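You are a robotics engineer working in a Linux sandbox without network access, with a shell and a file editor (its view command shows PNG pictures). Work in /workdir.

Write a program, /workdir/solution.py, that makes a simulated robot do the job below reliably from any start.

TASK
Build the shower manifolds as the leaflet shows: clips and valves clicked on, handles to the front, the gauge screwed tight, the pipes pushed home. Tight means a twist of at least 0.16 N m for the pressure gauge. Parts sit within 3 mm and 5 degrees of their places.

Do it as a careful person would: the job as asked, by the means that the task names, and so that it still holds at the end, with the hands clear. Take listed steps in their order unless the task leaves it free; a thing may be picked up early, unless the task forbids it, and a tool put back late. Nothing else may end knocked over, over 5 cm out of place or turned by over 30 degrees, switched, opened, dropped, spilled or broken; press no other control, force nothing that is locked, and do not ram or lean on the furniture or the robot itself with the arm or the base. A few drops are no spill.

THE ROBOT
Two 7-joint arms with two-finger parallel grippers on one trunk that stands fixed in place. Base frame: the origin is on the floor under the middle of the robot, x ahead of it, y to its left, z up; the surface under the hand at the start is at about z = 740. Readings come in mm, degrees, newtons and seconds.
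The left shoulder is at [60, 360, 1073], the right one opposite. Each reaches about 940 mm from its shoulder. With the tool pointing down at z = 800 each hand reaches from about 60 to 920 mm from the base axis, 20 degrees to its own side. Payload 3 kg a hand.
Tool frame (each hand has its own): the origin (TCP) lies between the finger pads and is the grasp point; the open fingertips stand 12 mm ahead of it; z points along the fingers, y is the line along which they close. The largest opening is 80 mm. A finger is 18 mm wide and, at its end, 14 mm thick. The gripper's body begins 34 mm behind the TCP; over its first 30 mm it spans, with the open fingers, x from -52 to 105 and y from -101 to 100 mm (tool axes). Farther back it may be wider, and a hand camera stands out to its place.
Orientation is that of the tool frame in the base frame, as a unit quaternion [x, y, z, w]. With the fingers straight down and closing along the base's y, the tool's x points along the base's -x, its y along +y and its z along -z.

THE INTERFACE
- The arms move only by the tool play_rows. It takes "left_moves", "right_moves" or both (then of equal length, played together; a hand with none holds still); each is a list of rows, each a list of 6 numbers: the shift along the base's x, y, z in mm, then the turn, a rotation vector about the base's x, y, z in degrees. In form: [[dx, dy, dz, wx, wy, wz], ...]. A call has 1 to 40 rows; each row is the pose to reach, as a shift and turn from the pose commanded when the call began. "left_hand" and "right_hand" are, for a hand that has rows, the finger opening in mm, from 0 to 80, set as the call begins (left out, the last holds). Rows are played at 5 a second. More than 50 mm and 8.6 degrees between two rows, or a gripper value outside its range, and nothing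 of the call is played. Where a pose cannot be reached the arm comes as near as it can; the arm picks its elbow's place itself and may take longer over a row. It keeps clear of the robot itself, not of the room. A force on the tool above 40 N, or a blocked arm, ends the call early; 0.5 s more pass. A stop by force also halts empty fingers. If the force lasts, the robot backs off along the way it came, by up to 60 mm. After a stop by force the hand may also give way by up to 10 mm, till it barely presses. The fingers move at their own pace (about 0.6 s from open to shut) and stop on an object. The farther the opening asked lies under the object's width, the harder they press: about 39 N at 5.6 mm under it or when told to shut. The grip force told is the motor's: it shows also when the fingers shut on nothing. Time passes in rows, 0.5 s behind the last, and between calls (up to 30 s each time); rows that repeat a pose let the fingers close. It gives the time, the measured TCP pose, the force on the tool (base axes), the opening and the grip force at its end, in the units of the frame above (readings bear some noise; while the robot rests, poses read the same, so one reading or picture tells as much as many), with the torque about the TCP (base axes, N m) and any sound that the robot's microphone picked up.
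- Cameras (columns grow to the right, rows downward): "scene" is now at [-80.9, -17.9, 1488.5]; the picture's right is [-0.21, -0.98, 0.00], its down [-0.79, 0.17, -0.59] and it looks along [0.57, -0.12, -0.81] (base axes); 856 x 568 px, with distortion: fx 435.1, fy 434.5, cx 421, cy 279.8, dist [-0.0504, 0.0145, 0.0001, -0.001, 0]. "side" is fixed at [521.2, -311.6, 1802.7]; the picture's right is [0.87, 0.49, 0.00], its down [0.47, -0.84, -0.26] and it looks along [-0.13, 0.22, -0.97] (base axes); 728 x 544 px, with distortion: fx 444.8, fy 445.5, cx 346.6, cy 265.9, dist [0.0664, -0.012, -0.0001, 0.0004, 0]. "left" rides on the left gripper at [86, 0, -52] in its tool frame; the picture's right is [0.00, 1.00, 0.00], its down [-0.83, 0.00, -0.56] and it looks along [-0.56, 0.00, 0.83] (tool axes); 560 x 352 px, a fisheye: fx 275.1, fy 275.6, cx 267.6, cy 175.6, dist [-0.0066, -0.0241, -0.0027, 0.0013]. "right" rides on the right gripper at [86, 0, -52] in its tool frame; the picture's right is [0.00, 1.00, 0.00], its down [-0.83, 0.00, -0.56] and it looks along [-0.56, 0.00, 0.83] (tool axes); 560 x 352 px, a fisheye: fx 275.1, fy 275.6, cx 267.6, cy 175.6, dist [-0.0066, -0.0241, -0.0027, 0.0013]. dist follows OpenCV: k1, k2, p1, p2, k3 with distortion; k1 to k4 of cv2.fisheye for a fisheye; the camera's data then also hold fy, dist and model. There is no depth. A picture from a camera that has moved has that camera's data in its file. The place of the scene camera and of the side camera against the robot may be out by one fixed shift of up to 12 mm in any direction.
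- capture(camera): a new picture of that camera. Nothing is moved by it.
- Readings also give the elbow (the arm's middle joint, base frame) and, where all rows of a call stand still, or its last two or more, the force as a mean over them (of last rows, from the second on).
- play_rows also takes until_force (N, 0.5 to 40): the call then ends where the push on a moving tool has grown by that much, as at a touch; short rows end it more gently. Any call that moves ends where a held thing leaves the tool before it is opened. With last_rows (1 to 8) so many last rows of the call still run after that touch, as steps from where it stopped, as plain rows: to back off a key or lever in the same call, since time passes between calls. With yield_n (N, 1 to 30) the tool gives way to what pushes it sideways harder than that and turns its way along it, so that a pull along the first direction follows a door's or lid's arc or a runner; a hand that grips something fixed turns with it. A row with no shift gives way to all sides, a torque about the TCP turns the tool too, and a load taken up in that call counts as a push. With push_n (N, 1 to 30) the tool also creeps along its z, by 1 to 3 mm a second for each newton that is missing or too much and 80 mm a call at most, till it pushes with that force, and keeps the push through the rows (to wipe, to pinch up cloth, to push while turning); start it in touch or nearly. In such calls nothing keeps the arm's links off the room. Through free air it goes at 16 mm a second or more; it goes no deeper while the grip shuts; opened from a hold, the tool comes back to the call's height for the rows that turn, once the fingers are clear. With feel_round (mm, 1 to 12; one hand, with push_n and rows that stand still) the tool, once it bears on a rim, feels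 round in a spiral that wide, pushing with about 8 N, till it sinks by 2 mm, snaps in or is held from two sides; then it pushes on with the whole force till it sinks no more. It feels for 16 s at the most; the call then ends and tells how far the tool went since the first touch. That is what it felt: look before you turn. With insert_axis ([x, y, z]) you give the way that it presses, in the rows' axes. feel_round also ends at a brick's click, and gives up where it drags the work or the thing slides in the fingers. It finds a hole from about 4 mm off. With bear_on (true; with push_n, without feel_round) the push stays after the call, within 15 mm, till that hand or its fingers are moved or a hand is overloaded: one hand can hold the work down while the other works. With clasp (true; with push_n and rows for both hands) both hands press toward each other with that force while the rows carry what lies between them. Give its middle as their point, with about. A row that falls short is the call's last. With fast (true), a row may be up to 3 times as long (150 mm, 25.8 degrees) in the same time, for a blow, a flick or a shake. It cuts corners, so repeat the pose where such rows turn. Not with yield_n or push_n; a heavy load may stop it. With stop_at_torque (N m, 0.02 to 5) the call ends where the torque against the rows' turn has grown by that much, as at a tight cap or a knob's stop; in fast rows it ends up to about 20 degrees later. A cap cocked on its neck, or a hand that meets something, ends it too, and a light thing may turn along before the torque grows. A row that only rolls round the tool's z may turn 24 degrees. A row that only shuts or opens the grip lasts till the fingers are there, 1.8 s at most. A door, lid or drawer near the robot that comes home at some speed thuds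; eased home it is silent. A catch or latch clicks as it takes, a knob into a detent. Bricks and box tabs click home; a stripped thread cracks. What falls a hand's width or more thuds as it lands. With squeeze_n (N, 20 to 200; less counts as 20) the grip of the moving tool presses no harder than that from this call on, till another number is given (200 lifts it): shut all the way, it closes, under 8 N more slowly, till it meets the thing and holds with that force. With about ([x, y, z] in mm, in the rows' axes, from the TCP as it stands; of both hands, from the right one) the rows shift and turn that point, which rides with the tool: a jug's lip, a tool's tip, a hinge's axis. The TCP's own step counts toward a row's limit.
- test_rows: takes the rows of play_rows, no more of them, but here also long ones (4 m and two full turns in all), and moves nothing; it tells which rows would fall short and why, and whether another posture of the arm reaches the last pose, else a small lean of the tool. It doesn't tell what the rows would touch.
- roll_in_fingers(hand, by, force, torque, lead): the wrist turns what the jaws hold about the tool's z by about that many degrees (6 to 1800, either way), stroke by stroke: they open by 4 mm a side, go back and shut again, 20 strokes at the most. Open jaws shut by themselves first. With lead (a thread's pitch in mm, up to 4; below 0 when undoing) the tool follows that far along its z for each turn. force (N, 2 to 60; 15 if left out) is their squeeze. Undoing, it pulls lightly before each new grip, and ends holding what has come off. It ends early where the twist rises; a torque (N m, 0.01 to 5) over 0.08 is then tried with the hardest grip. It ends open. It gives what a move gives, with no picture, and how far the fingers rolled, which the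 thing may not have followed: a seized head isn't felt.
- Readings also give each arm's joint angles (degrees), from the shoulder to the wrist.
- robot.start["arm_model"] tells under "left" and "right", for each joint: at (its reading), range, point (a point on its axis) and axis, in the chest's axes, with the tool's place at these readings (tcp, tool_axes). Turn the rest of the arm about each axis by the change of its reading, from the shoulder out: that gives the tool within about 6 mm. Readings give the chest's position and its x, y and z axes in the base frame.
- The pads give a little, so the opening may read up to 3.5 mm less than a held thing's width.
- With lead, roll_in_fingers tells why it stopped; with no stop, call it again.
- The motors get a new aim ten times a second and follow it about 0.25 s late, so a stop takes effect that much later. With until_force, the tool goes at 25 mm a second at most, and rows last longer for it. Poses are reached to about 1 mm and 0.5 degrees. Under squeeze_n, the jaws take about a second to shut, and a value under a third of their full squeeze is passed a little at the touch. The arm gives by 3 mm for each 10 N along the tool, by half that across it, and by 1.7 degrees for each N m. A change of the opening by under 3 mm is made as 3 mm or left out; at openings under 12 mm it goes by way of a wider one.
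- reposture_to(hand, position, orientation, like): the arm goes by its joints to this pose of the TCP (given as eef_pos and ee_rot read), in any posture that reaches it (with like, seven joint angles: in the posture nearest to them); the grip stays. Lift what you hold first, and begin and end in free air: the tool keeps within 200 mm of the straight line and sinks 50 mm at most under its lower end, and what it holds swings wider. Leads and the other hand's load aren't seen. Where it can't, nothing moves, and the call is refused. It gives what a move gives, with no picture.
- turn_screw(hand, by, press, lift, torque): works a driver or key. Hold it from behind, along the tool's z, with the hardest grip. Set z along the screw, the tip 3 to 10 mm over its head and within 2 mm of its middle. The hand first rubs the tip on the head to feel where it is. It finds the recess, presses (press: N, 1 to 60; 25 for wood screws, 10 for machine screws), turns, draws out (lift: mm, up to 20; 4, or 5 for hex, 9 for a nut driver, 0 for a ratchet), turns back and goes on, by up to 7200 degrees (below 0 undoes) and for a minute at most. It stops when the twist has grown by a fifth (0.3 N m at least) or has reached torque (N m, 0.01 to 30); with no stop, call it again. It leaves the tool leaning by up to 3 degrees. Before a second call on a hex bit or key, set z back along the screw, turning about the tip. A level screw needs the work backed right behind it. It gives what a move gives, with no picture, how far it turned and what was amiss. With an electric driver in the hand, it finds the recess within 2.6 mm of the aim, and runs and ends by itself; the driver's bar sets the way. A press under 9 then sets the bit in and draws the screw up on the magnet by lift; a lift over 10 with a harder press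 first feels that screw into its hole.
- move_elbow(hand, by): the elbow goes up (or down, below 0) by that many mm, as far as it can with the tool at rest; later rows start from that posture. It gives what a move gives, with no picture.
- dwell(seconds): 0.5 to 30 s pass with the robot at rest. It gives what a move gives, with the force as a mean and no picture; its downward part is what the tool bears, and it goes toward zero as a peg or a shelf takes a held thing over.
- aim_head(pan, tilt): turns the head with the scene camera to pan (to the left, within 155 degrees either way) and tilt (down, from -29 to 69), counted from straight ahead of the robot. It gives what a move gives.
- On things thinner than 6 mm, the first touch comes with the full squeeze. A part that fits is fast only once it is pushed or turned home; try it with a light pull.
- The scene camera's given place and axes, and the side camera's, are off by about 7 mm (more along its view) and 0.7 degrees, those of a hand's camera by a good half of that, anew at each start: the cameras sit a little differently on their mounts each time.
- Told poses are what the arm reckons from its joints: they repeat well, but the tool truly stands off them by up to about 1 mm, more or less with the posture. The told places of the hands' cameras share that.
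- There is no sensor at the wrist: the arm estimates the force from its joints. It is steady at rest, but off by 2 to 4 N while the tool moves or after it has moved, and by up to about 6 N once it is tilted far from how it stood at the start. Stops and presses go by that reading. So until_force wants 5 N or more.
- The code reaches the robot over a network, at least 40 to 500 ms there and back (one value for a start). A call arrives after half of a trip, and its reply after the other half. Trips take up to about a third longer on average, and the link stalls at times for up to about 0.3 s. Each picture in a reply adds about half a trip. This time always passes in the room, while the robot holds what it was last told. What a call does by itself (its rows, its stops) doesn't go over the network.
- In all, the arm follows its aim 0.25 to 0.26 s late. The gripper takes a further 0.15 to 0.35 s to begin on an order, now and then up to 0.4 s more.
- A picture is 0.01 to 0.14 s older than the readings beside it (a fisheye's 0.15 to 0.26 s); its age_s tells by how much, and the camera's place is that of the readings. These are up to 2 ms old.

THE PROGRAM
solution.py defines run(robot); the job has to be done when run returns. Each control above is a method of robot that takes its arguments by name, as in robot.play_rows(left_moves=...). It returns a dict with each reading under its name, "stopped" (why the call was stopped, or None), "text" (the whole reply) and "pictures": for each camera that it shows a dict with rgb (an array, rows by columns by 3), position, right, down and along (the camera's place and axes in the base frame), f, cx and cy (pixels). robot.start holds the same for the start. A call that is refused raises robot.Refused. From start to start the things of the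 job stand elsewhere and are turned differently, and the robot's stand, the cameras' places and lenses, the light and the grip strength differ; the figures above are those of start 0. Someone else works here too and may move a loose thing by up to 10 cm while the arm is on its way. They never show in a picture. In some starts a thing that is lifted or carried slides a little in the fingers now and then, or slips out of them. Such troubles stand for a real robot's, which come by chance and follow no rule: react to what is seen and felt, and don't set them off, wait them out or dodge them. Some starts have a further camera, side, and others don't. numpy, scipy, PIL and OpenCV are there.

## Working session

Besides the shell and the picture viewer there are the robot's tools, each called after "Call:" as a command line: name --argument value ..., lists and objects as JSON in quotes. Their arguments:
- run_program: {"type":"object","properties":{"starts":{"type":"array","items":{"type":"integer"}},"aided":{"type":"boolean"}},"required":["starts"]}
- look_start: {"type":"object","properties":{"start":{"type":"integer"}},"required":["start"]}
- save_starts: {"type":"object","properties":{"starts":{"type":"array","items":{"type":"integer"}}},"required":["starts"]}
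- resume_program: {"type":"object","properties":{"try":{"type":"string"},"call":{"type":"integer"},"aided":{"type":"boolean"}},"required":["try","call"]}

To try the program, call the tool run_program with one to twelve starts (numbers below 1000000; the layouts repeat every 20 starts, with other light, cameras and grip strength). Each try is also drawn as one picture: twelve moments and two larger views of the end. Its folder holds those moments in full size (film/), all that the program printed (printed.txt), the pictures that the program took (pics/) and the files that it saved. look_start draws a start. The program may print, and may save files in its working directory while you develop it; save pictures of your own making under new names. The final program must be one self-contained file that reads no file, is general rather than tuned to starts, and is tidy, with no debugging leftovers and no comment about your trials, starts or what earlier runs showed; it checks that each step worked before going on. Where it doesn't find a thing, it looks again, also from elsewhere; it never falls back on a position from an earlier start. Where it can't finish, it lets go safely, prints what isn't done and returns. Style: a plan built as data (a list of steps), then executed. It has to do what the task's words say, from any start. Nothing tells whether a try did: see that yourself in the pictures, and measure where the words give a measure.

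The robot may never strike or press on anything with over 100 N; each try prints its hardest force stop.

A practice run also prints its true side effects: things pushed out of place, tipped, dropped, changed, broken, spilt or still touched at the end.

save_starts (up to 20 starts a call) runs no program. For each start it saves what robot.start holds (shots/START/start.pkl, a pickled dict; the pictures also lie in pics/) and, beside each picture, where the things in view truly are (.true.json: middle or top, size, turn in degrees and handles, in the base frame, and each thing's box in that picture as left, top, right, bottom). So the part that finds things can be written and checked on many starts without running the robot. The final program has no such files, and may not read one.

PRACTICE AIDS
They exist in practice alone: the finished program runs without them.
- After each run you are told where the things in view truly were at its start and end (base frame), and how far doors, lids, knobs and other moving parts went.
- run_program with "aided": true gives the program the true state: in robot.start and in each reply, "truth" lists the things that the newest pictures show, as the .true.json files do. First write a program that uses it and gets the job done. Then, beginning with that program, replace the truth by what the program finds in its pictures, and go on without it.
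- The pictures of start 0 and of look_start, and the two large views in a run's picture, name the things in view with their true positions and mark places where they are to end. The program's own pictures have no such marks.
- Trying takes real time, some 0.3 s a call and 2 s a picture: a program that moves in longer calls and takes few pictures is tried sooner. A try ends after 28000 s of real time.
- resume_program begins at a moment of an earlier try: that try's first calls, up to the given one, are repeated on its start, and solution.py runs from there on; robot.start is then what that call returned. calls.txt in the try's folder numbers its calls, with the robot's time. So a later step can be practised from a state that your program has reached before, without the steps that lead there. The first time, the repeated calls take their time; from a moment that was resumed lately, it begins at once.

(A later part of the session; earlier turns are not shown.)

```bash
cd /workdir && cat src/c_vision.py src/d_arm.py
```

```text
# ---------------------------------------------------------------- pictures

class View:
    """A picture with its camera's pose (x right, y down, z along)."""

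    def __init__(self, picture, mount=None):
        self.picture = picture
        self.rgb = np.asarray(picture["rgb"], np.float32)
        self.fisheye = picture.get("model") == "fisheye"
        self.focal = vec(picture["f"], picture.get("fy", picture["f"]))
        self.centre = vec(picture["cx"], picture["cy"])
        self.k = np.concatenate([np.asarray(picture.get("dist", []), float), np.zeros(5)])
        axes = np.array([picture["right"], picture["down"], picture["along"]], float).T
        self.told = Pose(picture["position"], Rotation.from_matrix(axes).as_matrix())
        self.pose = self.told if mount is None else self.told @ mount
        self.tool, self.blockers, self.maps = None, [], {}

    def _bend(self, s):
        k = self.k
        if self.fisheye:
            return 1 + s * (k[0] + s * (k[1] + s * (k[2] + s * k[3])))
        return 1 + s * (k[0] + s * (k[1] + s * k[4]))

    def project(self, points, pose=None):
        c = (pose or self.pose).inv()(points)
        r = np.hypot(c[..., 0], c[..., 1]) + 1e-9
        a = np.minimum(np.arctan2(r, c[..., 2]), 1.35 if self.fisheye else 1.0)
        a = a if self.fisheye else np.tan(a)
        return self.centre + self.focal * c[..., :2] * (a * self._bend(a * a) / r)[..., None]

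    def rays(self, pixels):
        q = (np.asarray(pixels, float) - self.centre) / self.focal
        r = np.linalg.norm(q, axis=-1) + 1e-9
        a = r
        for _ in range(8):
            a = r / self._bend(np.minimum(a * a, 2.0))
        a = a if self.fisheye else np.arctan(a)
        return np.concatenate([q * (np.sin(a) / r)[..., None], np.cos(a)[..., None]], -1) @ self.pose.R.T

    def inside(self, pixels, margin=4):
        size = vec(self.rgb.shape[1], self.rgb.shape[0])
        ok = ((pixels > margin) & (pixels < size - 1 - margin)).all(-1)
        if self.fisheye:
            ok &= np.linalg.norm((pixels - self.centre) / self.focal, axis=-1) < 0.93
        return ok

    def sample(self, pixels, image=None):
        image = self.rgb if image is None else image
        flat = np.asarray(pixels, np.float32).reshape(-1, 2)
        grid = np.resize(flat, (len(flat) // 1000 + 1, 1000, 2))
        out = cv2.remap(image, grid, None, cv2.INTER_LINEAR, borderMode=cv2.BORDER_REPLICATE)
        return out.reshape((-1,) + image.shape[2:])[:len(flat)].reshape(pixels.shape[:-1] + image.shape[2:])


def likeness(colour, rgb):
    """Grows by about one from the usual surroundings to a thing of this colour."""
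    r, g, b = rgb[..., 0], rgb[..., 1], rgb[..., 2]
    if colour == "red":
        return np.clip(((r - g - np.maximum(g - b, 0)) / (r + g + 12) - 0.12) / 0.2, 0, 1)
    if colour == "blue":
        return np.clip((b - r) / (b + r + 12), -0.05, 0.32) / 0.16
    if colour == "copper":
        return (r - g) / (r + g + 12) / 0.13
    if colour == "brass":
        return (r + g - 2 * b) / (r + g + 2 * b + 24) / 0.25
    if colour in ("white", "grey"):
        return np.log(b + 10) / 0.4
    return -np.log(r + g + b + 30) / 0.45


def shade(rgb):
    """Brightness and warmth, in units of what tells a pale face from its surroundings."""
    return np.log(rgb + 15) @ np.float32([[1.33, 5], [1.33, 0], [1.33, -5]])


def contrast(inner, inside, outside):
    """How clearly pairs of samples show borders of these colours, from 0 to 1. A pale face may be lighter or darker."""
    step = np.zeros(inside.shape[:-1])
    for colour in set(inner):
        a, b = inside[inner == colour], outside[inner == colour]
        if colour == "pale":
            step[inner == colour] = np.linalg.norm(shade(a) - shade(b), axis=-1)
        else:
            step[inner == colour] = likeness(colour, a) - likeness(colour, b)
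    return np.clip(step, 0, 1)


RANK = {"hole": 9, "red": 8, "blue": 8, "black": 7, "pale": 6, "white": 6, "copper": 5, "grey": 3, "brass": 2}
# Points on borders: the solid, the place on it and in the room, the pixel, the outward normal, the colour inside.
Borders = namedtuple("Borders", "index u points pixels normal inner")


def outline(view, solids, others, pose, step=3.5):
    """The borders of the solids' colours and pale faces that show to a camera at the pose."""
    parts = []
    for i, s in enumerate(solids):
        if s.colour in RANK:
            u, tangent = s.edges(pose.t, step * np.linalg.norm(s.pose.t - pose.t) / view.focal[0])
            parts.append((np.full(len(u), i), u, s.pose(u * s.half), tangent))
    index, u, points, tangent = (np.concatenate(column) for column in zip(*parts))
    pixels = view.project(points, pose)
    along = view.project(points + 0.2 * tangent, pose) - pixels
    normal = unit(along)[:, ::-1] * vec(1, -1)
    offsets = vec(-2.2, -0.25, 0.25, 2.2)
    rays = view.rays(pixels[:, None] + offsets[:, None] * normal[:, None]) @ view.pose.R @ pose.R.T
    everything = solids + others
    depth, hit = (a.reshape(-1, 4) for a in cast(everything, pose.t, rays.reshape(-1, 3)))
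    colours = np.array([s.colour for s in everything] + [""])[hit]
    rank = np.array([RANK.get(s.colour, 0.0) for s in everything] + [0.0])[hit]
    for i in np.unique(hit[colours == "pale"]):
        faces = everything[i].normals(pose.t + rays[hit == i] * depth[hit == i][:, None])
        rank[hit == i] += (faces @ vec(0.05, 0.11, 0.5)).round(3)
    same = (colours[:, :-1] == colours[:, 1:]) & (rank[:, :-1] == rank[:, 1:])
    flip = rank[:, 2] > rank[:, 1]
    normal[flip] *= -1
    inner = np.where(flip, colours[:, 2], colours[:, 1])
    distance = np.linalg.norm(points - pose.t, axis=1)
    keep = view.inside(pixels) & ~same[:, 1] & (colours != "unseen").all(1)
    keep &= np.where(inner == "pale", np.where(flip, same[:, 2], same[:, 0]), same[:, 0] & same[:, 2])
    keep &= ((hit[:, 1] == index) | (hit[:, 2] == index)) & (depth[:, 1:3].min(1) > distance - 4)
    keep &= ~((hit >= len(solids)) & (depth < distance[:, None] - 4)).any(1)
    inner = np.where((inner == "white") & (colours == "grey").any(1), "pale", inner)
    return Borders(*(column[keep] for column in (index, u, points, pixels, normal, inner)))


def find_borders(view, pixels, normal, inner, span):
    """How far along each normal the border truly lies, and how clearly it shows."""
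    t = np.arange(-span - 2.5, span + 2.51, 0.5)
    line = pixels[:, None] + t[:, None] * normal[:, None]
    side = normal[:, None, ::-1] * vec(1, -1)
    profile = (view.sample(line - side) + view.sample(line) + view.sample(line + side)) / 3
    step = contrast(inner, profile[:, 2:-8], profile[:, 8:-2])
    slope = np.linalg.norm(profile[:, 4:-6] - profile[:, 6:-4], axis=2)
    best = np.argmax(step * np.sqrt(slope) * np.exp(-0.5 * (t[5:-5] / span) ** 2), 1)
    rows = np.arange(len(pixels))
    window = profile[rows[:, None], best[:, None] + np.arange(11)]
    change = window[:, :3].mean(1) - window[:, -3:].mean(1)
    fall = np.maximum(((window[:, :-1] - window[:, 1:]) * unit(change)[:, None]).sum(2), 0)
    fall = np.maximum(fall - 0.3 * fall.max(1, keepdims=True), 0)
    offset = t[5:-5][best] + fall @ (np.arange(10) * 0.5 - 2.25) / (fall.sum(1) + 1e-6)
    return offset, np.clip(step[rows, best] * 2 - 0.3, 0, 1) * np.clip(np.linalg.norm(change, axis=1) / 25, 0, 1)


def fit(model, sigma, views, others=(), spans=(8, 5, 3, 2, 2), noise=0.6):
    """Fits parameters x (near zero, by sigma) so that the borders of model(x) meet those in the views.

    model(x) gives for each view the camera's pose and the solids. Returns x, the share of the
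    borders that were met, their number and the uncertainty of x.
    """
    sigma = np.asarray(sigma, float)
    free = np.flatnonzero(sigma > 0)
    x, share, count, spread = np.zeros(len(sigma)), 0.0, 0, sigma.copy()
    for span in spans:
        marks = []
        for view, (pose, solids) in zip(views, model(x)):
            index, u, points, pixels, normal, inner = outline(view, solids, list(others) + view.blockers, pose)
            offset, weight = find_borders(view, pixels, normal, inner, span) if len(u) else (u[:, 0], u[:, 0])
            slack = np.maximum(1.1, 0.55 * view.focal[0] / np.linalg.norm(points - pose.t, axis=1))
            marks.append((index, u, pixels + offset[:, None] * normal, normal, weight, slack))
        weight, slack = (np.concatenate([mark[k] for mark in marks]) for k in (4, 5))
        if len(weight) < 8:
            return x, 0.0, 0, sigma

        def misses(y):
            out = []
            for view, (pose, solids), (index, u, target, normal, *_) in zip(views, model(y), marks):
                axes = np.array([s.pose.R * s.half for s in solids])[index]
                points = np.einsum("nij,nj->ni", axes, u) + np.array([s.pose.t for s in solids])[index]
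                out.append(((view.project(points, pose) - target) * normal).sum(1))
            return np.concatenate(out)

        first = misses(x)
        J = np.stack([(misses(x + 0.02 * np.eye(len(x))[k]) - first) / 0.02 for k in free], 1)
        dx, r = np.zeros(len(free)), first
        for scale in np.geomspace(span, max(0.6, span / 5), 6):
            w = weight / (1 + (r / scale) ** 2) ** 2 / (3 * noise ** 2)
            H = J.T @ (J * w[:, None]) + np.diag(sigma[free] ** -2)
            dx = -np.linalg.solve(H, J.T @ (w * first) + x[free] / sigma[free] ** 2)
            r = first + J @ dx
        x[free] += dx
        spread[free] = np.sqrt(np.diag(np.linalg.inv(H)))
        share, count = float(np.mean((np.abs(r) < slack) & (weight > 0.25))), len(r)
    return x, share, count, spread


# ---------------------------------------------------------------- the arms

class Trouble(Exception):
    """A step went wrong in a way that another attempt may mend."""


class Lost(Trouble):
    """A part is not where it should be."""

    def __init__(self, message, where):
        super().__init__(message)
        self.where = where


class Kinematics:
    """The arm's joints, to tell which poses it reaches and in what posture."""

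    def __init__(self, start, side):
        model = start["arm_model"][side]
        chest = Pose(start["chest position"], np.array(start["chest axes"]).T)
        self.at, self.range = np.array(model["at"]), np.array(model["range"])
        self.range[2] = (-28, 28)
        self.points, self.axes = chest(model["point"]), unit(np.array(model["axis"]) @ chest.R.T)
        self.tool = chest @ Pose(model["tcp"], Rotation.from_matrix(np.array(model["tool_axes"]).T).as_matrix())
        self.shoulder = self.points[0]

    def forward(self, q):
        """The tool's pose, and each joint's point and axis."""
        chain, points, axes = Pose(), [], []
        for point, axis, change in zip(self.points, self.axes, q - self.at):
            points.append(chain(point))
            axes.append(chain.R @ axis)
            R = turn(axis * change)
            chain = chain @ Pose(point - R @ point, R)
        return chain @ self.tool, np.array(points), np.array(axes)

    def solve(self, pose, margin=4.0):
        """Joint angles with the elbow up and away from all limits, or None."""
        lo, hi = self.range[:, 0] + margin, self.range[:, 1] - margin
        wrist = pose((0, 0, -200)) - self.shoulder
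        q = vec(heading(wrist) * self.axes[0][2], 5, 0, 115, 0, 60, 0)
        tool, _, axes = self.forward(q)
        twist = wrap(heading(pose.R[:, 1]) - heading(tool.R[:, 1])) * axes[6][2]
        q[6] = wrap(twist - self.range[6].mean()) + self.range[6].mean()
        for _ in range(40):
            q = np.clip(q, lo, hi)
            tool, points, axes = self.forward(q)
            miss = np.concatenate([pose.t - tool.t, 4 * rotvec(pose.R @ tool.R.T)])
            if np.linalg.norm(miss) < 1:
                return q
            J = np.vstack([np.radians(np.cross(axes, tool.t - points).T), 4 * axes.T])
            freedom = vec(1, 1, 0.15, 1, 1, 1, 1)
            for _ in range(2):
                step = freedom * (J.T @ np.linalg.solve((J * freedom) @ J.T + 0.02 * np.eye(6), miss))
                freedom[((q <= lo) & (step < 0)) | ((q >= hi) & (step > 0))] = 1e-4
            q = q + step * min(1.0, 20 / np.abs(step).max())
        return None


class Arm:
    """One arm. Poses are those of the tool as its own camera places it among the things."""

    def __init__(self, robot, side):
        self.robot, self.side = robot, side
        self.kin = Kinematics(robot.start, side)
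        self.outward = 1.0 if side == "left" else -1.0
        self.mount, self.shift, self.bias = Pose(), np.zeros(3), np.zeros(3)
        self.part, self.hold, self.grip, self.doubt = None, None, None, 1.0
        self.looks, self.clicks = 0, 0
        self.read(robot.start)
        self.aim = self.reading

    def read(self, reply):
        def get(name):
            return np.array(reply[f"{self.side}_{name}"], float)

        self.reading = Pose(get("eef_pos"), Rotation.from_quat(get("ee_rot")).as_matrix())
        self.force = get("mean force") if f"{self.side}_mean force" in reply else get("force")
        self.torque, self.joints, self.opening = get("wrist_torque"), get("joint angles"), float(get("opening"))
        self.reply = reply
        self.clicks += any(line.startswith("heard") and ("snap" in line or "click" in line)
                           for line in reply["text"].splitlines())
        if self.part and self.opening < max(self.hold.width - 8, self.hold.width / 2):
            part, self.part, self.aim = self.part, None, self.reading
            note_move(self, "SLIP")  #DEV
            raise Lost(f"the {part} slipped out of the fingers", self.pose.t)

    @property
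    def pose(self):
        return self.reading.shifted(self.bias)

    @property
    def goal(self):
        return self.aim.shifted(self.bias)

    def path(self, poses, step, swing):
        """Poses at small steps on straight lines through the poses; a roll goes the way that the wrist allows."""
        steps = []
        for last, target in zip(poses, poses[1:]):
            d, w = target.t - last.t, rotvec(target.R @ last.R.T)
            joints = self.kin.solve(target) if np.linalg.norm(w) > 100 else None
            if joints is not None:
                roll = (w @ last.R[:, 2]) * (self.kin.forward(self.joints)[2][6] @ self.reading.R[:, 2])
                if abs(self.joints[6] + roll - joints[6]) > 200:
                    w = w - 360 * unit(w)
            n = int(np.ceil(max(np.linalg.norm(d) / step, np.linalg.norm(w) / swing, 1)))
            steps += [last.nudged(np.concatenate([d, w]) * i / n) for i in range(1, n + 1)]
        return steps

    def rows(self, poses):
        """Rows for poses, with the turn carried on smoothly past half a circle."""
        rows, before = [], np.zeros(3)
        for p in poses:
            w = rotvec(p.R @ self.goal.R.T)
            before = min((w, w - 360 * unit(w)), key=lambda c: np.linalg.norm(c - before))
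            rows.append([round(float(c), 3) for c in (*(p.t - self.goal.t), *before)])
        return rows

    def move(self, *targets, step=40.0, swing=8.0, rest=1, opening=None, **options):
        """Goes through the targets in straight lines. Returns why it stopped early, or None."""
        poses = self.path([self.goal, *(targets or [self.goal])], step, swing)
        poses += poses[-1:] * rest
        if opening is not None:
            options[f"{self.side}_hand"] = float(np.clip(opening, 0, 80))
        while poses:
            batch, poses = poses[:40], poses[40:]
            self.read(self.robot.play_rows(**{f"{self.side}_moves": self.rows(batch)}, **options))
            self.aim = batch[-1].shifted(-self.bias)
            note_move(self, options)  #DEV
            off, turned = self.reading.gap(self.aim)
            if self.reply["stopped"] or {"push_n", "yield_n"} & set(options) or off > 3 or turned > 2.5:
                self.aim = self.reading
                return self.reply["stopped"] or (None if {"push_n", "yield_n"} & set(options) else "short")
        return None

    def withdraw(self, shift):
        """Moves away by the shift, also where a push was still on."""
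        target = self.pose.shifted(shift)
        if self.move(target, step=20) and self.pose.gap(target)[0] > 6:
            self.move(target, step=20)

    def take(self, part, hold, doubt=1.0):
        """Shuts the fingers on the part; doubt scales how far it may sit from where the hold has it."""
        self.move(opening=0, rest=0)
        if not hold.width - 5 < self.opening < hold.width + 3:
            self.move(opening=hold.opening, rest=0)
            raise Lost(f"the fingers missed the {part}", self.pose.t)
        self.part, self.hold, self.grip, self.doubt = part, hold, hold.tool.inv(), doubt

    def release(self):
        self.part = None
        self.move(opening=self.hold.opening, rest=0)

    def can_follow(self, *targets):
        rows = self.rows(self.path([self.goal, *targets], 120, 25))
        if len(rows) > 40:
            return False
        reply = self.robot.test_rows(**{f"{self.side}_moves": rows})
        if "short" in reply["text"]: log("  test", self.side, reply["text"][:400])  #DEV
        return "short" not in reply["text"]

    def reposture(self, pose):
        """Goes to the pose by the joints, into the posture with the elbow up."""
        joints = self.kin.solve(pose)
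        if joints is None:
            raise Trouble(f"the {self.side} arm does not reach")
        target = pose.shifted(-self.bias)
        try:
            self.read(self.robot.reposture_to(hand=self.side, position=target.t.tolist(), like=joints.tolist(),
                                              orientation=Rotation.from_matrix(target.R).as_quat().tolist()))
        except self.robot.Refused as refusal:
            raise Trouble(f"the {self.side} arm cannot change its posture ({refusal})")
        self.aim = self.reading
        note_move(self, {"reposture": joints.round()})  #DEV

    def look(self):
        """A picture from this hand's camera, taken while the tool is free."""
        reply = self.robot.capture(camera=self.side)
        self.truth = reply.get("truth")  #DEV
        picture = dict(reply["pictures"][self.side])
        picture["position"] = np.asarray(picture["position"]) + self.shift
        view = View(picture, self.mount)
        view.tool = view.told @ CAMERA.inv()
        view.blockers = placed(hand_solids(self.opening, 1.5)[:5], view.tool)
        self.looks += 1
        self.bias += (view.tool.t - self.reading.t - self.bias) / min(self.looks, 8)
        note_view(self, view)  #DEV
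        self.aim = view.tool.shifted(-self.bias)
        return view

    def at_ease(self, pose):
        """The pose, moved toward or away from the shoulder to where the wrist can turn freely."""
        out = (pose.t - self.kin.shoulder) * vec(1, 1, 0)
        return pose.shifted(unit(out) * np.clip(np.linalg.norm(out), 430, 620) - out)

    def viewpoint(self, spot, distance, yaw, tilt):
        """The tool pose at which the camera looks at the spot; tilt 34 looks straight down."""
        R = turn(yaw * EZ) @ turn(tilt * EY) @ DOWN
        return Pose(spot - R @ CAMERA((0, 0, distance)), R)
```

```bash
cd /workdir && cat src/e_find.py src/f_bench.py
```

```text
# ---------------------------------------------------------------- finding things

class Part:
    def __init__(self, kind, colour, pose, score=0.0):
        self.kind, self.colour, self.pose, self.score = kind, colour, pose, score
        self.shape = SOLIDS[kind](colour)
        self.sort, self.step, self.confirmed = (kind, colour), None, False

    @property
    def solids(self):
        return placed(self.shape, self.pose)

    @property
    def points(self):
        return self.pose(POINTS[self.kind])

    @property
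    def middle(self):
        return self.pose(MIDDLE[self.kind])

    def __str__(self):
        return f"{self.colour} {self.kind}" if self.kind in ("manifold", "valve", "pipe") else self.kind


MIDDLE = {"manifold": (0, 0, 12), "clip": (0, 0, 18), "gauge": (0, 0, 30), "valve": (0, 0, 32), "pipe": (0, 0, 45)}


def ring(radius, z, n=8):
    return [(radius * np.cos(a), radius * np.sin(a), z) for a in np.arange(n) * 2 * np.pi / n]


# Points of a part that show its colour, and points next to them that do not.
PROBES = {
    "manifold": ([(x, 0, 14) for x in (-152, -138, -124)] + [(x, y, 22) for x in (-27.5, 27.5) for y in (-7, 7)],
                 [(x, 0, 22) for x in (-170, -100, -70, 0, 60)]),
    "dial": (ring(16, 45.8), ring(26, 45.8)),
    "case": (ring(19, 32), [(0, 0, 3)] + ring(34, 36, 4)),
    "standing valve": (ring(10.3, 63.8, 12) + [(x, 0, z) for x in (-20, -24) for z in (47, 42, 36)], ring(17, 63.8)),
    "lying valve": ([p for z in (4, 15, 49, 60) for p in ring(8, z, 4)] + [(-23, 0, z) for z in (20, 26, 32, 38, 44)],
                    [(5, 0, 32), (0, 0, 32), (0, 0, -10), (0, 0, 74)]),
    "pipe": ([(0, 0, z) for z in range(4, 90, 9)], ring(14, 84, 4)),
}


def lattice(xs, ys, zs):
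    return [(x, y, z) for x in xs for y in ys for z in zs]


# A clip has no colour to tell it by: points on the edges of its upper faces, in two sets with the direction across them.
LEGS, SIDES = (-25.9, -21.2, 21.2, 25.9), (-7.3, 7.3)
EDGE_PROBES = {
    "standing clip": ((lattice((-20, -10, 0, 10, 20), SIDES, [29.7]), EY), (lattice((-25.3, 25.3), (-3, 3), [29.7]), EX)),
    "lying clip": ((lattice((-16, -5, 5, 16), [7.3], (23.8, 29.7)), EZ), (lattice(LEGS, [7.3], (5, 12, 19)), EX)),
    "upturned clip": ((lattice((-12, 0, 12), SIDES, [23.8]), EY), (lattice(LEGS, (-3, 3), [0.3]), EX)),
    "clip on end": ((lattice([-25.9], SIDES, (5, 15, 25)), EY), (lattice([-25.9], (-3, 3), (0.3, 29.7)), EZ)),
}


def rest(kind, rotation):
    """The part turned by the rotation vector, its lowest point at height 0 and its middle over the origin."""
    R = turn(rotation[0]) @ turn(rotation[1]) if len(rotation) == 2 else turn(rotation)
    depth = max(-s.pose.t[2] + (np.hypot(*s.pose.R[2, :2]) * s.half[0] + abs(s.pose.R[2, 2]) * s.half[2] if s.round
                                else np.abs(s.pose.R[2]) @ s.half) for s in placed(SOLIDS[kind]("red"), Pose(R=R)))
    middle = R @ MIDDLE[kind]
    return Pose((-middle[0], -middle[1], depth), R)


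# The ways a part can rest: its pose, the turn about the vertical after which it looks the same, its probes.
RESTS = {
    "manifold": [(rest("manifold", (a, 0, 0)), 360, "manifold") for a in (0, 90, -90)],
    "clip": [(rest("clip", w), period, probes)
             for w, period, probes in (((0, 0, 0), 180, "standing clip"), ((90, 0, 0), 360, "lying clip"),
                                       ((180, 0, 0), 180, "upturned clip"), ((0, 90, 0), 360, "clip on end"))],
    "gauge": [(rest("gauge", (a, 0, 0)), period, probes)
              for a, period, probes in ((0, 0, "dial"), (180, 0, "case"), (90, 360, "case"), (61, 360, "dial"))],
    "valve": [(rest("valve", (0, 0, 0)), 360, "standing valve"),
              (rest("valve", ((90, 0, 0), (0, 0, 18))), 360, "lying valve")],
    "pipe": [(rest("pipe", (0, 0, 0)), 0, "pipe"), (rest("pipe", (90, 0, 0)), 180, "pipe")],
}


def covered(view, solids):
    """The pixels that show these solids, or nothing of use."""
    height, width, _ = view.rgb.shape
    grid = np.stack(np.meshgrid(np.arange(0, width, 2), np.arange(0, height, 2)), -1) + 0.5
    hit = cast(solids, view.pose.t, view.rays(grid).reshape(-1, 3))[1].reshape(grid.shape[:2]) >= 0
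    return np.kron(ndimage.binary_dilation(hit) | ~view.inside(grid, 1), np.ones((2, 2), bool))[:height, :width]


def colour_map(view, colour):
    """How much each pixel looks like the colour, from 0 to 1; NaN where the hand hides the room."""
    if colour not in view.maps:
        rgb = cv2.GaussianBlur(view.rgb, (0, 0), 0.7)
        r, g, b = rgb[..., 0], rgb[..., 1], rgb[..., 2]
        if colour in ("white", "black"):
            light = likeness(colour, rgb)
            out = np.clip(1.6 * cv2.morphologyEx(light, cv2.MORPH_TOPHAT, np.ones((61, 61))) - 0.4, 0, 1)
            out *= np.clip((rgb.min(2) / (rgb.max(2) + 1) - 0.58) / 0.14, 0, 1)
        elif colour == "blue":
            out = np.clip(likeness(colour, rgb) - 0.8, 0, 1)
        elif colour == "wood":
            out = np.clip(((g - b) / (g + b + 12) - 0.07) / 0.05, 0, 1) * np.clip((g / (r + 1) - 0.6) / 0.06, 0, 1)
        elif colour == "cloth":
            out = np.clip(((r - g) / (r + g + 12) - 0.18) / 0.06, 0, 1)
        else:
            out = likeness(colour, rgb)
        if "hidden" not in view.maps:
            view.maps["hidden"] = covered(view, view.blockers)
        view.maps[colour] = np.where(view.maps["hidden"], np.nan, out).astype(np.float32)
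    return view.maps[colour]


class Grid:
    """A patch of the room, seen from above in level slices, with the known solids left out."""

    def __init__(self, views, centre, half, cell=2.0, known=()):
        self.views, self.cell, self.slices, self.slopes = views, cell, {}, {}
        self.masks = [np.where(covered(view, [*known, *view.blockers]), np.nan, 0).astype(np.float32) for view in views]
        axes = [c + np.arange(-h, h, cell) for c, h in zip(centre, half)]
        self.xy = np.stack(np.meshgrid(*axes, indexing="ij"), -1)

    def level_cut(self, images, z):
        points = np.dstack([self.xy, np.full(self.xy.shape[:2], z)])
        return [view.sample(view.project(points), image) for view, image in zip(self.views, images)]

    def seen(self, feature, z):
        """How much a feature shows at this height in each view: a colour, or an edge across a heading."""
        if isinstance(feature, str):
            return np.array(self.level_cut([colour_map(v, feature) + m for v, m in zip(self.views, self.masks)], z))
        if z not in self.slopes:
            cuts = self.level_cut([shade(v.rgb) + m[..., None] for v, m in zip(self.views, self.masks)], z)
            self.slopes[z] = [np.array([cv2.Sobel(cut, -1, j, 1 - j) / 4 for cut in cuts]) for j in (0, 1)]
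        (gx, gy), c, s = self.slopes[z], float(np.cos(np.radians(feature))), float(np.sin(np.radians(feature)))
        across, along = c * gx + s * gy, c * gy - s * gx
        return np.clip(np.hypot(across[..., 0], across[..., 1]) - np.hypot(along[..., 0], along[..., 1]), 0, 1)

    def agreed(self, feature, z):
        """The feature at this height as far as the views agree on it."""
        key = (feature, round(z / 3))
        if key not in self.slices:
            seen = self.seen(feature, 3.0 * key[1])
            count = (~np.isnan(seen)).sum(0)
            mean = np.nansum(seen, 0) / np.maximum(count, 1)
            least = np.nan_to_num(np.fmin.reduce(seen, 0))
            self.slices[key] = ((mean + least) / 2 * np.where(count < min(2, len(seen)), 0.8, 1)).astype(np.float32)
        return self.slices[key]

    def match(self, feature, points):
        """For each place of the origin, the mean of the feature at the points."""
        total = np.zeros(self.xy.shape[:2], np.float32)
        n, m = total.shape
        for x, y, z in points:
            i, j = round(x / self.cell), round(y / self.cell)
            if abs(i) < n and abs(j) < m:
                total[max(0, -i):n - max(0, i), max(0, -j):m - max(0, j)] += \
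                    self.agreed(feature, z)[max(0, i):n + min(0, i), max(0, j):m + min(0, j)]
        return total / len(points)

    def probe(self, probes, colour, pose):
        """For each place of the origin, how well the probes tell of a part at this pose."""
        if probes in EDGE_PROBES:
            a, b = (self.match(round(heading(pose.R @ across) / 18) % 10 * 18, pose(points))
                    for points, across in EDGE_PROBES[probes])
            return np.sqrt(a * b)
        shown, (on, off) = "white" if probes == "dial" else colour, PROBES[probes]
        return self.match(shown, pose(on)) - 0.6 * self.match(shown, pose(off))


def guesses(grid, kind, colour, floors, limit):
    """Likely poses of such parts, the best first. floors: for each height, where in the grid they may rest on it."""
    found = []
    for resting, period, probes in RESTS[kind]:
        best = np.zeros(grid.xy.shape[:2], np.float32)
        choice, poses = np.zeros(best.shape, int), []
        for z, where in floors:
            for yaw in np.arange(0, period or 1, 3 if kind == "manifold" else 9):
                poses.append(level((0, 0, z), yaw) @ resting)
                score = where * grid.probe(probes, colour, poses[-1])
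                choice[score > best] = len(poses) - 1
                best = np.maximum(best, score)
        peaks = np.argwhere((best > 0.33) & (best == ndimage.maximum_filter(best, 9)))
        last = []
        for i, j in sorted(peaks.tolist(), key=lambda p: -best[p[0], p[1]]):
            if len(last) < limit and all(np.hypot(i - a, j - b) > 5 for a, b in last):
                last.append((i, j))
                found.append((best[i, j], poses[choice[i, j]].shifted(vec(*grid.xy[i, j], 0))))
    return sorted(found, key=lambda f: -f[0])


def refine(part, views, others, shift=4.0, lift=2.0, lean=1.0, spin=6.0, reach=7):
    """The part's pose that best meets the views, and the share of its borders that show there; reach is in pixels."""
    centre = Pose(part.middle)
    local = centre.inv() @ part.pose

    def model(x):
        solids = placed(part.shape, centre.nudged(x) @ local)
        return [(v.pose, solids) for v in views]

    near, found = [s for s in others if s.distance(centre.t) < 220], []
    for spans in ((reach, reach / 2 + 1, 3, 2), (3, 3, 2, 2))[:1 + (part.kind == "clip")]:
        x, share, count, _ = fit(model, (shift, shift, lift, lean, lean, spin), views, near, spans)
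        found.append((centre.nudged(x) @ local, share * min(1.0, count / 40)))
    return max(found, key=lambda pair: pair[1])


def is_gone(part, views, others):
    """Whether the views have a clear sight of the part's place and do not show it there."""
    if sum(len(outline(v, part.solids, others + v.blockers, v.pose).u) for v in views) < 50:
        return False
    return refine(part, views, others)[1] < 0.4


def find_handle(valve, views, others):
    """The valve's pose, turned about its axis to where the views show a handle beside its body."""
    points = surface_points(valve.shape[-1:], 4.0)
    body = valve.solids[:3] + [s for s in others if s.colour == valve.colour and s.distance(valve.middle) < 120]

    def shown(pose):
        total = 0.0
        for view in views:
            clear = pose(points)[cast(body, view.pose.t, unit(pose(points) - view.pose.t))[1] < 0]
            if len(clear):
                total += np.nansum(view.sample(view.project(clear), colour_map(view, valve.colour)) - 0.45)
        return total

    if abs(valve.pose.R[2, 2]) > 0.7:
        yaws = range(0, 360, 10)
    else:
        yaws = (0, 2 * heading(valve.pose.R[2]))
    return max((valve.pose @ level((0, 0, 0), yaw) for yaw in yaws), key=shown)


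def settle(part, views, others):
    """Fits a part that rests on something: level if that meets the views, else leaning."""
    if part.kind == "valve":
        part.pose = refine(part, views, others, lift=0.6, lean=0.5)[0]
        part.pose = find_handle(part, views, others)
    pose, share = refine(part, views, others, lift=0.6, lean=0.5)
    if share < 0.85:
        part.pose = pose
        leaning, better = refine(part, views, others, lift=3.0, lean=6.0)
        if better > share + 0.06:
            pose, share = leaning, better - 0.03
    part.pose = pose
    return share


def detect(views, centre, half, wanted, bench, least):
    """The parts of the wanted sorts, {(kind, colour): number}, that the views show in a patch of the room."""
    others = bench.solids()
    grid = Grid(views, centre, half, known=others)
    heights = bench.floor(np.dstack([grid.xy, grid.xy[..., 0]])).round(1)
    floors = [(z, ndimage.maximum_filter(heights == z, 15)) for z in np.unique(heights)]
    rails = [(bench.table + TRAY_HEIGHT + RAIL, 1.0)]
    candidates = [(match, Part(kind, colour, pose)) for (kind, colour), number in wanted.items() for match, pose
                  in guesses(grid, kind, colour, floors + rails * (kind == "manifold"), number + 2)[:2 * number + 4]]
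    found = []
    for needed in (0.75, (0.75 + least) / 2, least):
        def fits_in(part):
            taken = [s for p in found for s in p.solids] + [s for s in others if s.colour in RANK]
            return (sum(p.sort == part.sort for p in found) < wanted[part.sort] and clearance(part.points, taken) > -3
                    and clearance(np.array([s.pose.t for s in part.solids]), taken) > 0)

        for match, part in sorted(candidates, key=lambda c: -c[0]):
            if part not in found and fits_in(part):
                part.score = settle(part, views, others + [s for p in found for s in p.solids])
                part.match = match  #DEV
                if part.score > 0.85 and match > 0.55 and fits_in(part):
                    found.append(part)
        for _, part in sorted(candidates, key=lambda c: -c[1].score - 0.3 * c[0]):
            if part not in found and part.score > needed and fits_in(part):
                found.append(part)
        candidates = [c for c in candidates if c[1].score > 0.25]
    return found


# ---------------------------------------------------------------- the table and what is on it

STOCK = {"left": {("manifold", "red"): 1, ("manifold", "blue"): 1, ("clip", "white"): 4},
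         "right": {("gauge", "black"): 1, ("valve", "red"): 2, ("valve", "blue"): 3,
                   ("pipe", "red"): 2, ("pipe", "blue"): 3}}
PEGS = [(x, y) for x in (-110, -30, 45, 120) for y in (75, 0, -75) if x < 100 or y >= 0]
FITTING_POINTS = {"left": surface_points([box("wood", (x - 5, x + 5), (-30, 105), (0, RAIL)) for x in (-56, 84)], 3.0),
                  "right": surface_points([rod("wood", 5.5, (0, 13), 2, (x, y, 0)) for x, y in PEGS], 3.0)}


def rim(half, margin, step=12.0):
    """Points round a rectangle about the origin that is wider by the margin."""
    a, b = vec(*half) + margin
    return ([(x, s * b, 0) for x in np.arange(-a, a, step) for s in (-1, 1)]
            + [(s * a, y, 0) for y in np.arange(-b, b, step) for s in (-1, 1)])


def best_place(grid, z, yaws, score):
    """The level pose at which score(turned pose), a map over the grid, is highest, and that score."""
    maps = np.array([score(level((0, 0, z), yaw)) for yaw in yaws])
    k, i, j = np.unravel_index(np.argmax(maps), maps.shape)
    return level((*grid.xy[i, j], z), yaws[k]), float(maps[k, i, j])


def spot_plate(views, centre, half, z):
    """The plate's rough pose from its red and blue patches."""
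    grid = Grid(views, centre, half, 3.0)
    inside, outside = rim((30, 20), -4) + rim((30, 20), -12), rim((30, 20), 5)

    def score(pose):
        maps = [grid.match(colour, pose(vec(x, 145, 0) + inside)) - grid.match(colour, pose(vec(x, 145, 0) + outside))
                for colour, x in ROW_X.items()]
        return np.minimum(*maps) + 0.2 * np.maximum(*maps)

    return best_place(grid, z, np.arange(-20, 21, 2), score)


def spot_tray(views, near, z):
    grid = Grid(views, near, TRAY + 130)
    inside, outside = rim(TRAY, -3) + rim(TRAY, -8), rim(TRAY, 3) + rim(TRAY, 8)
    return best_place(grid, z, np.arange(-8, 8.1, 1),
                      lambda pose: grid.match("wood", pose(inside)) - grid.match("wood", pose(outside)))


def cloth_points(views, centre, half, floor):
    """Points that fill the room which cloth takes up in all the views."""
    grid = Grid(views, centre, half, 6.0)
    for view in views:
        mask = np.nan_to_num(colour_map(view, "cloth")) > 0.5
        mask = ndimage.binary_fill_holes(ndimage.binary_closing(ndimage.binary_opening(mask), iterations=6))
        view.maps["heap"] = np.where(view.maps["hidden"], np.nan, mask).astype(np.float32)
    points = []
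    for z in np.arange(floor + 15, floor + 170, 6):
        seen = grid.seen("heap", z)
        full = ((seen > 0.5).sum(0) >= 2) & ~(seen <= 0.5).any(0)
        points += [(x, y, z) for x, y in grid.xy[ndimage.binary_opening(full)]]
    return np.array(points).reshape(-1, 3)


class Bench:
    """What is known of the things on the table."""

    def __init__(self, plate):
        self.plate, self.trays, self.clutter = plate, {}, np.zeros((0, 3))
        self.loose, self.mounted = [], {}

    @property
    def table(self):
        return self.plate.t[2] - BOARD

    def parts(self, *without):
        return [p for p in self.loose + list(self.mounted.values()) if p not in without]

    def missing(self):
        """How many parts of each sort are not accounted for."""
        return Counter(STOCK["left"]) + Counter(STOCK["right"]) - Counter(p.sort for p in self.parts())

    def seat(self, step):
        return (self.mounted[step.base].pose if step.base else self.plate) @ step.seat

    def boards(self):
        return [(self.plate, vec(110, 170))] + [(pose, TRAY) for pose in self.trays.values()]

    def floor(self, points):
        """The height of the table, the plate or a tray under each point."""
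        z = np.full(np.shape(points)[:-1], self.table)
        for pose, half in self.boards():
            z = np.where((np.abs(pose.inv()(points)[..., :2]) < half).all(-1), pose.t[2], z)
        return z

    def solids(self, *without):
        """All that may hide a part from a camera."""
        return placed(PLATE[2:], self.plate) + [s for p in self.parts(*without) for s in p.solids]

    def obstacles(self, *without):
        """Points on all that a hand must keep clear of."""
        points = [self.clutter, self.plate(PLATE_POINTS)]
        points += [pose(FITTING_POINTS[side]) for side, pose in self.trays.items()]
        points += [pose(rim(half, 0, 4.0)) for pose, half in self.boards()]
        return np.vstack(points + [p.points for p in self.parts(*without)])

    def keep_out_behind(self, pose, depth, ys):
        """Keeps the hands off the leaflet, which leans back behind the work."""
        self.clutter = np.vstack([self.clutter, pose([(depth + 0.4 * z, y, z) for y in np.arange(*ys, 9)
                                                      for z in range(0, 300, 9)])])
```

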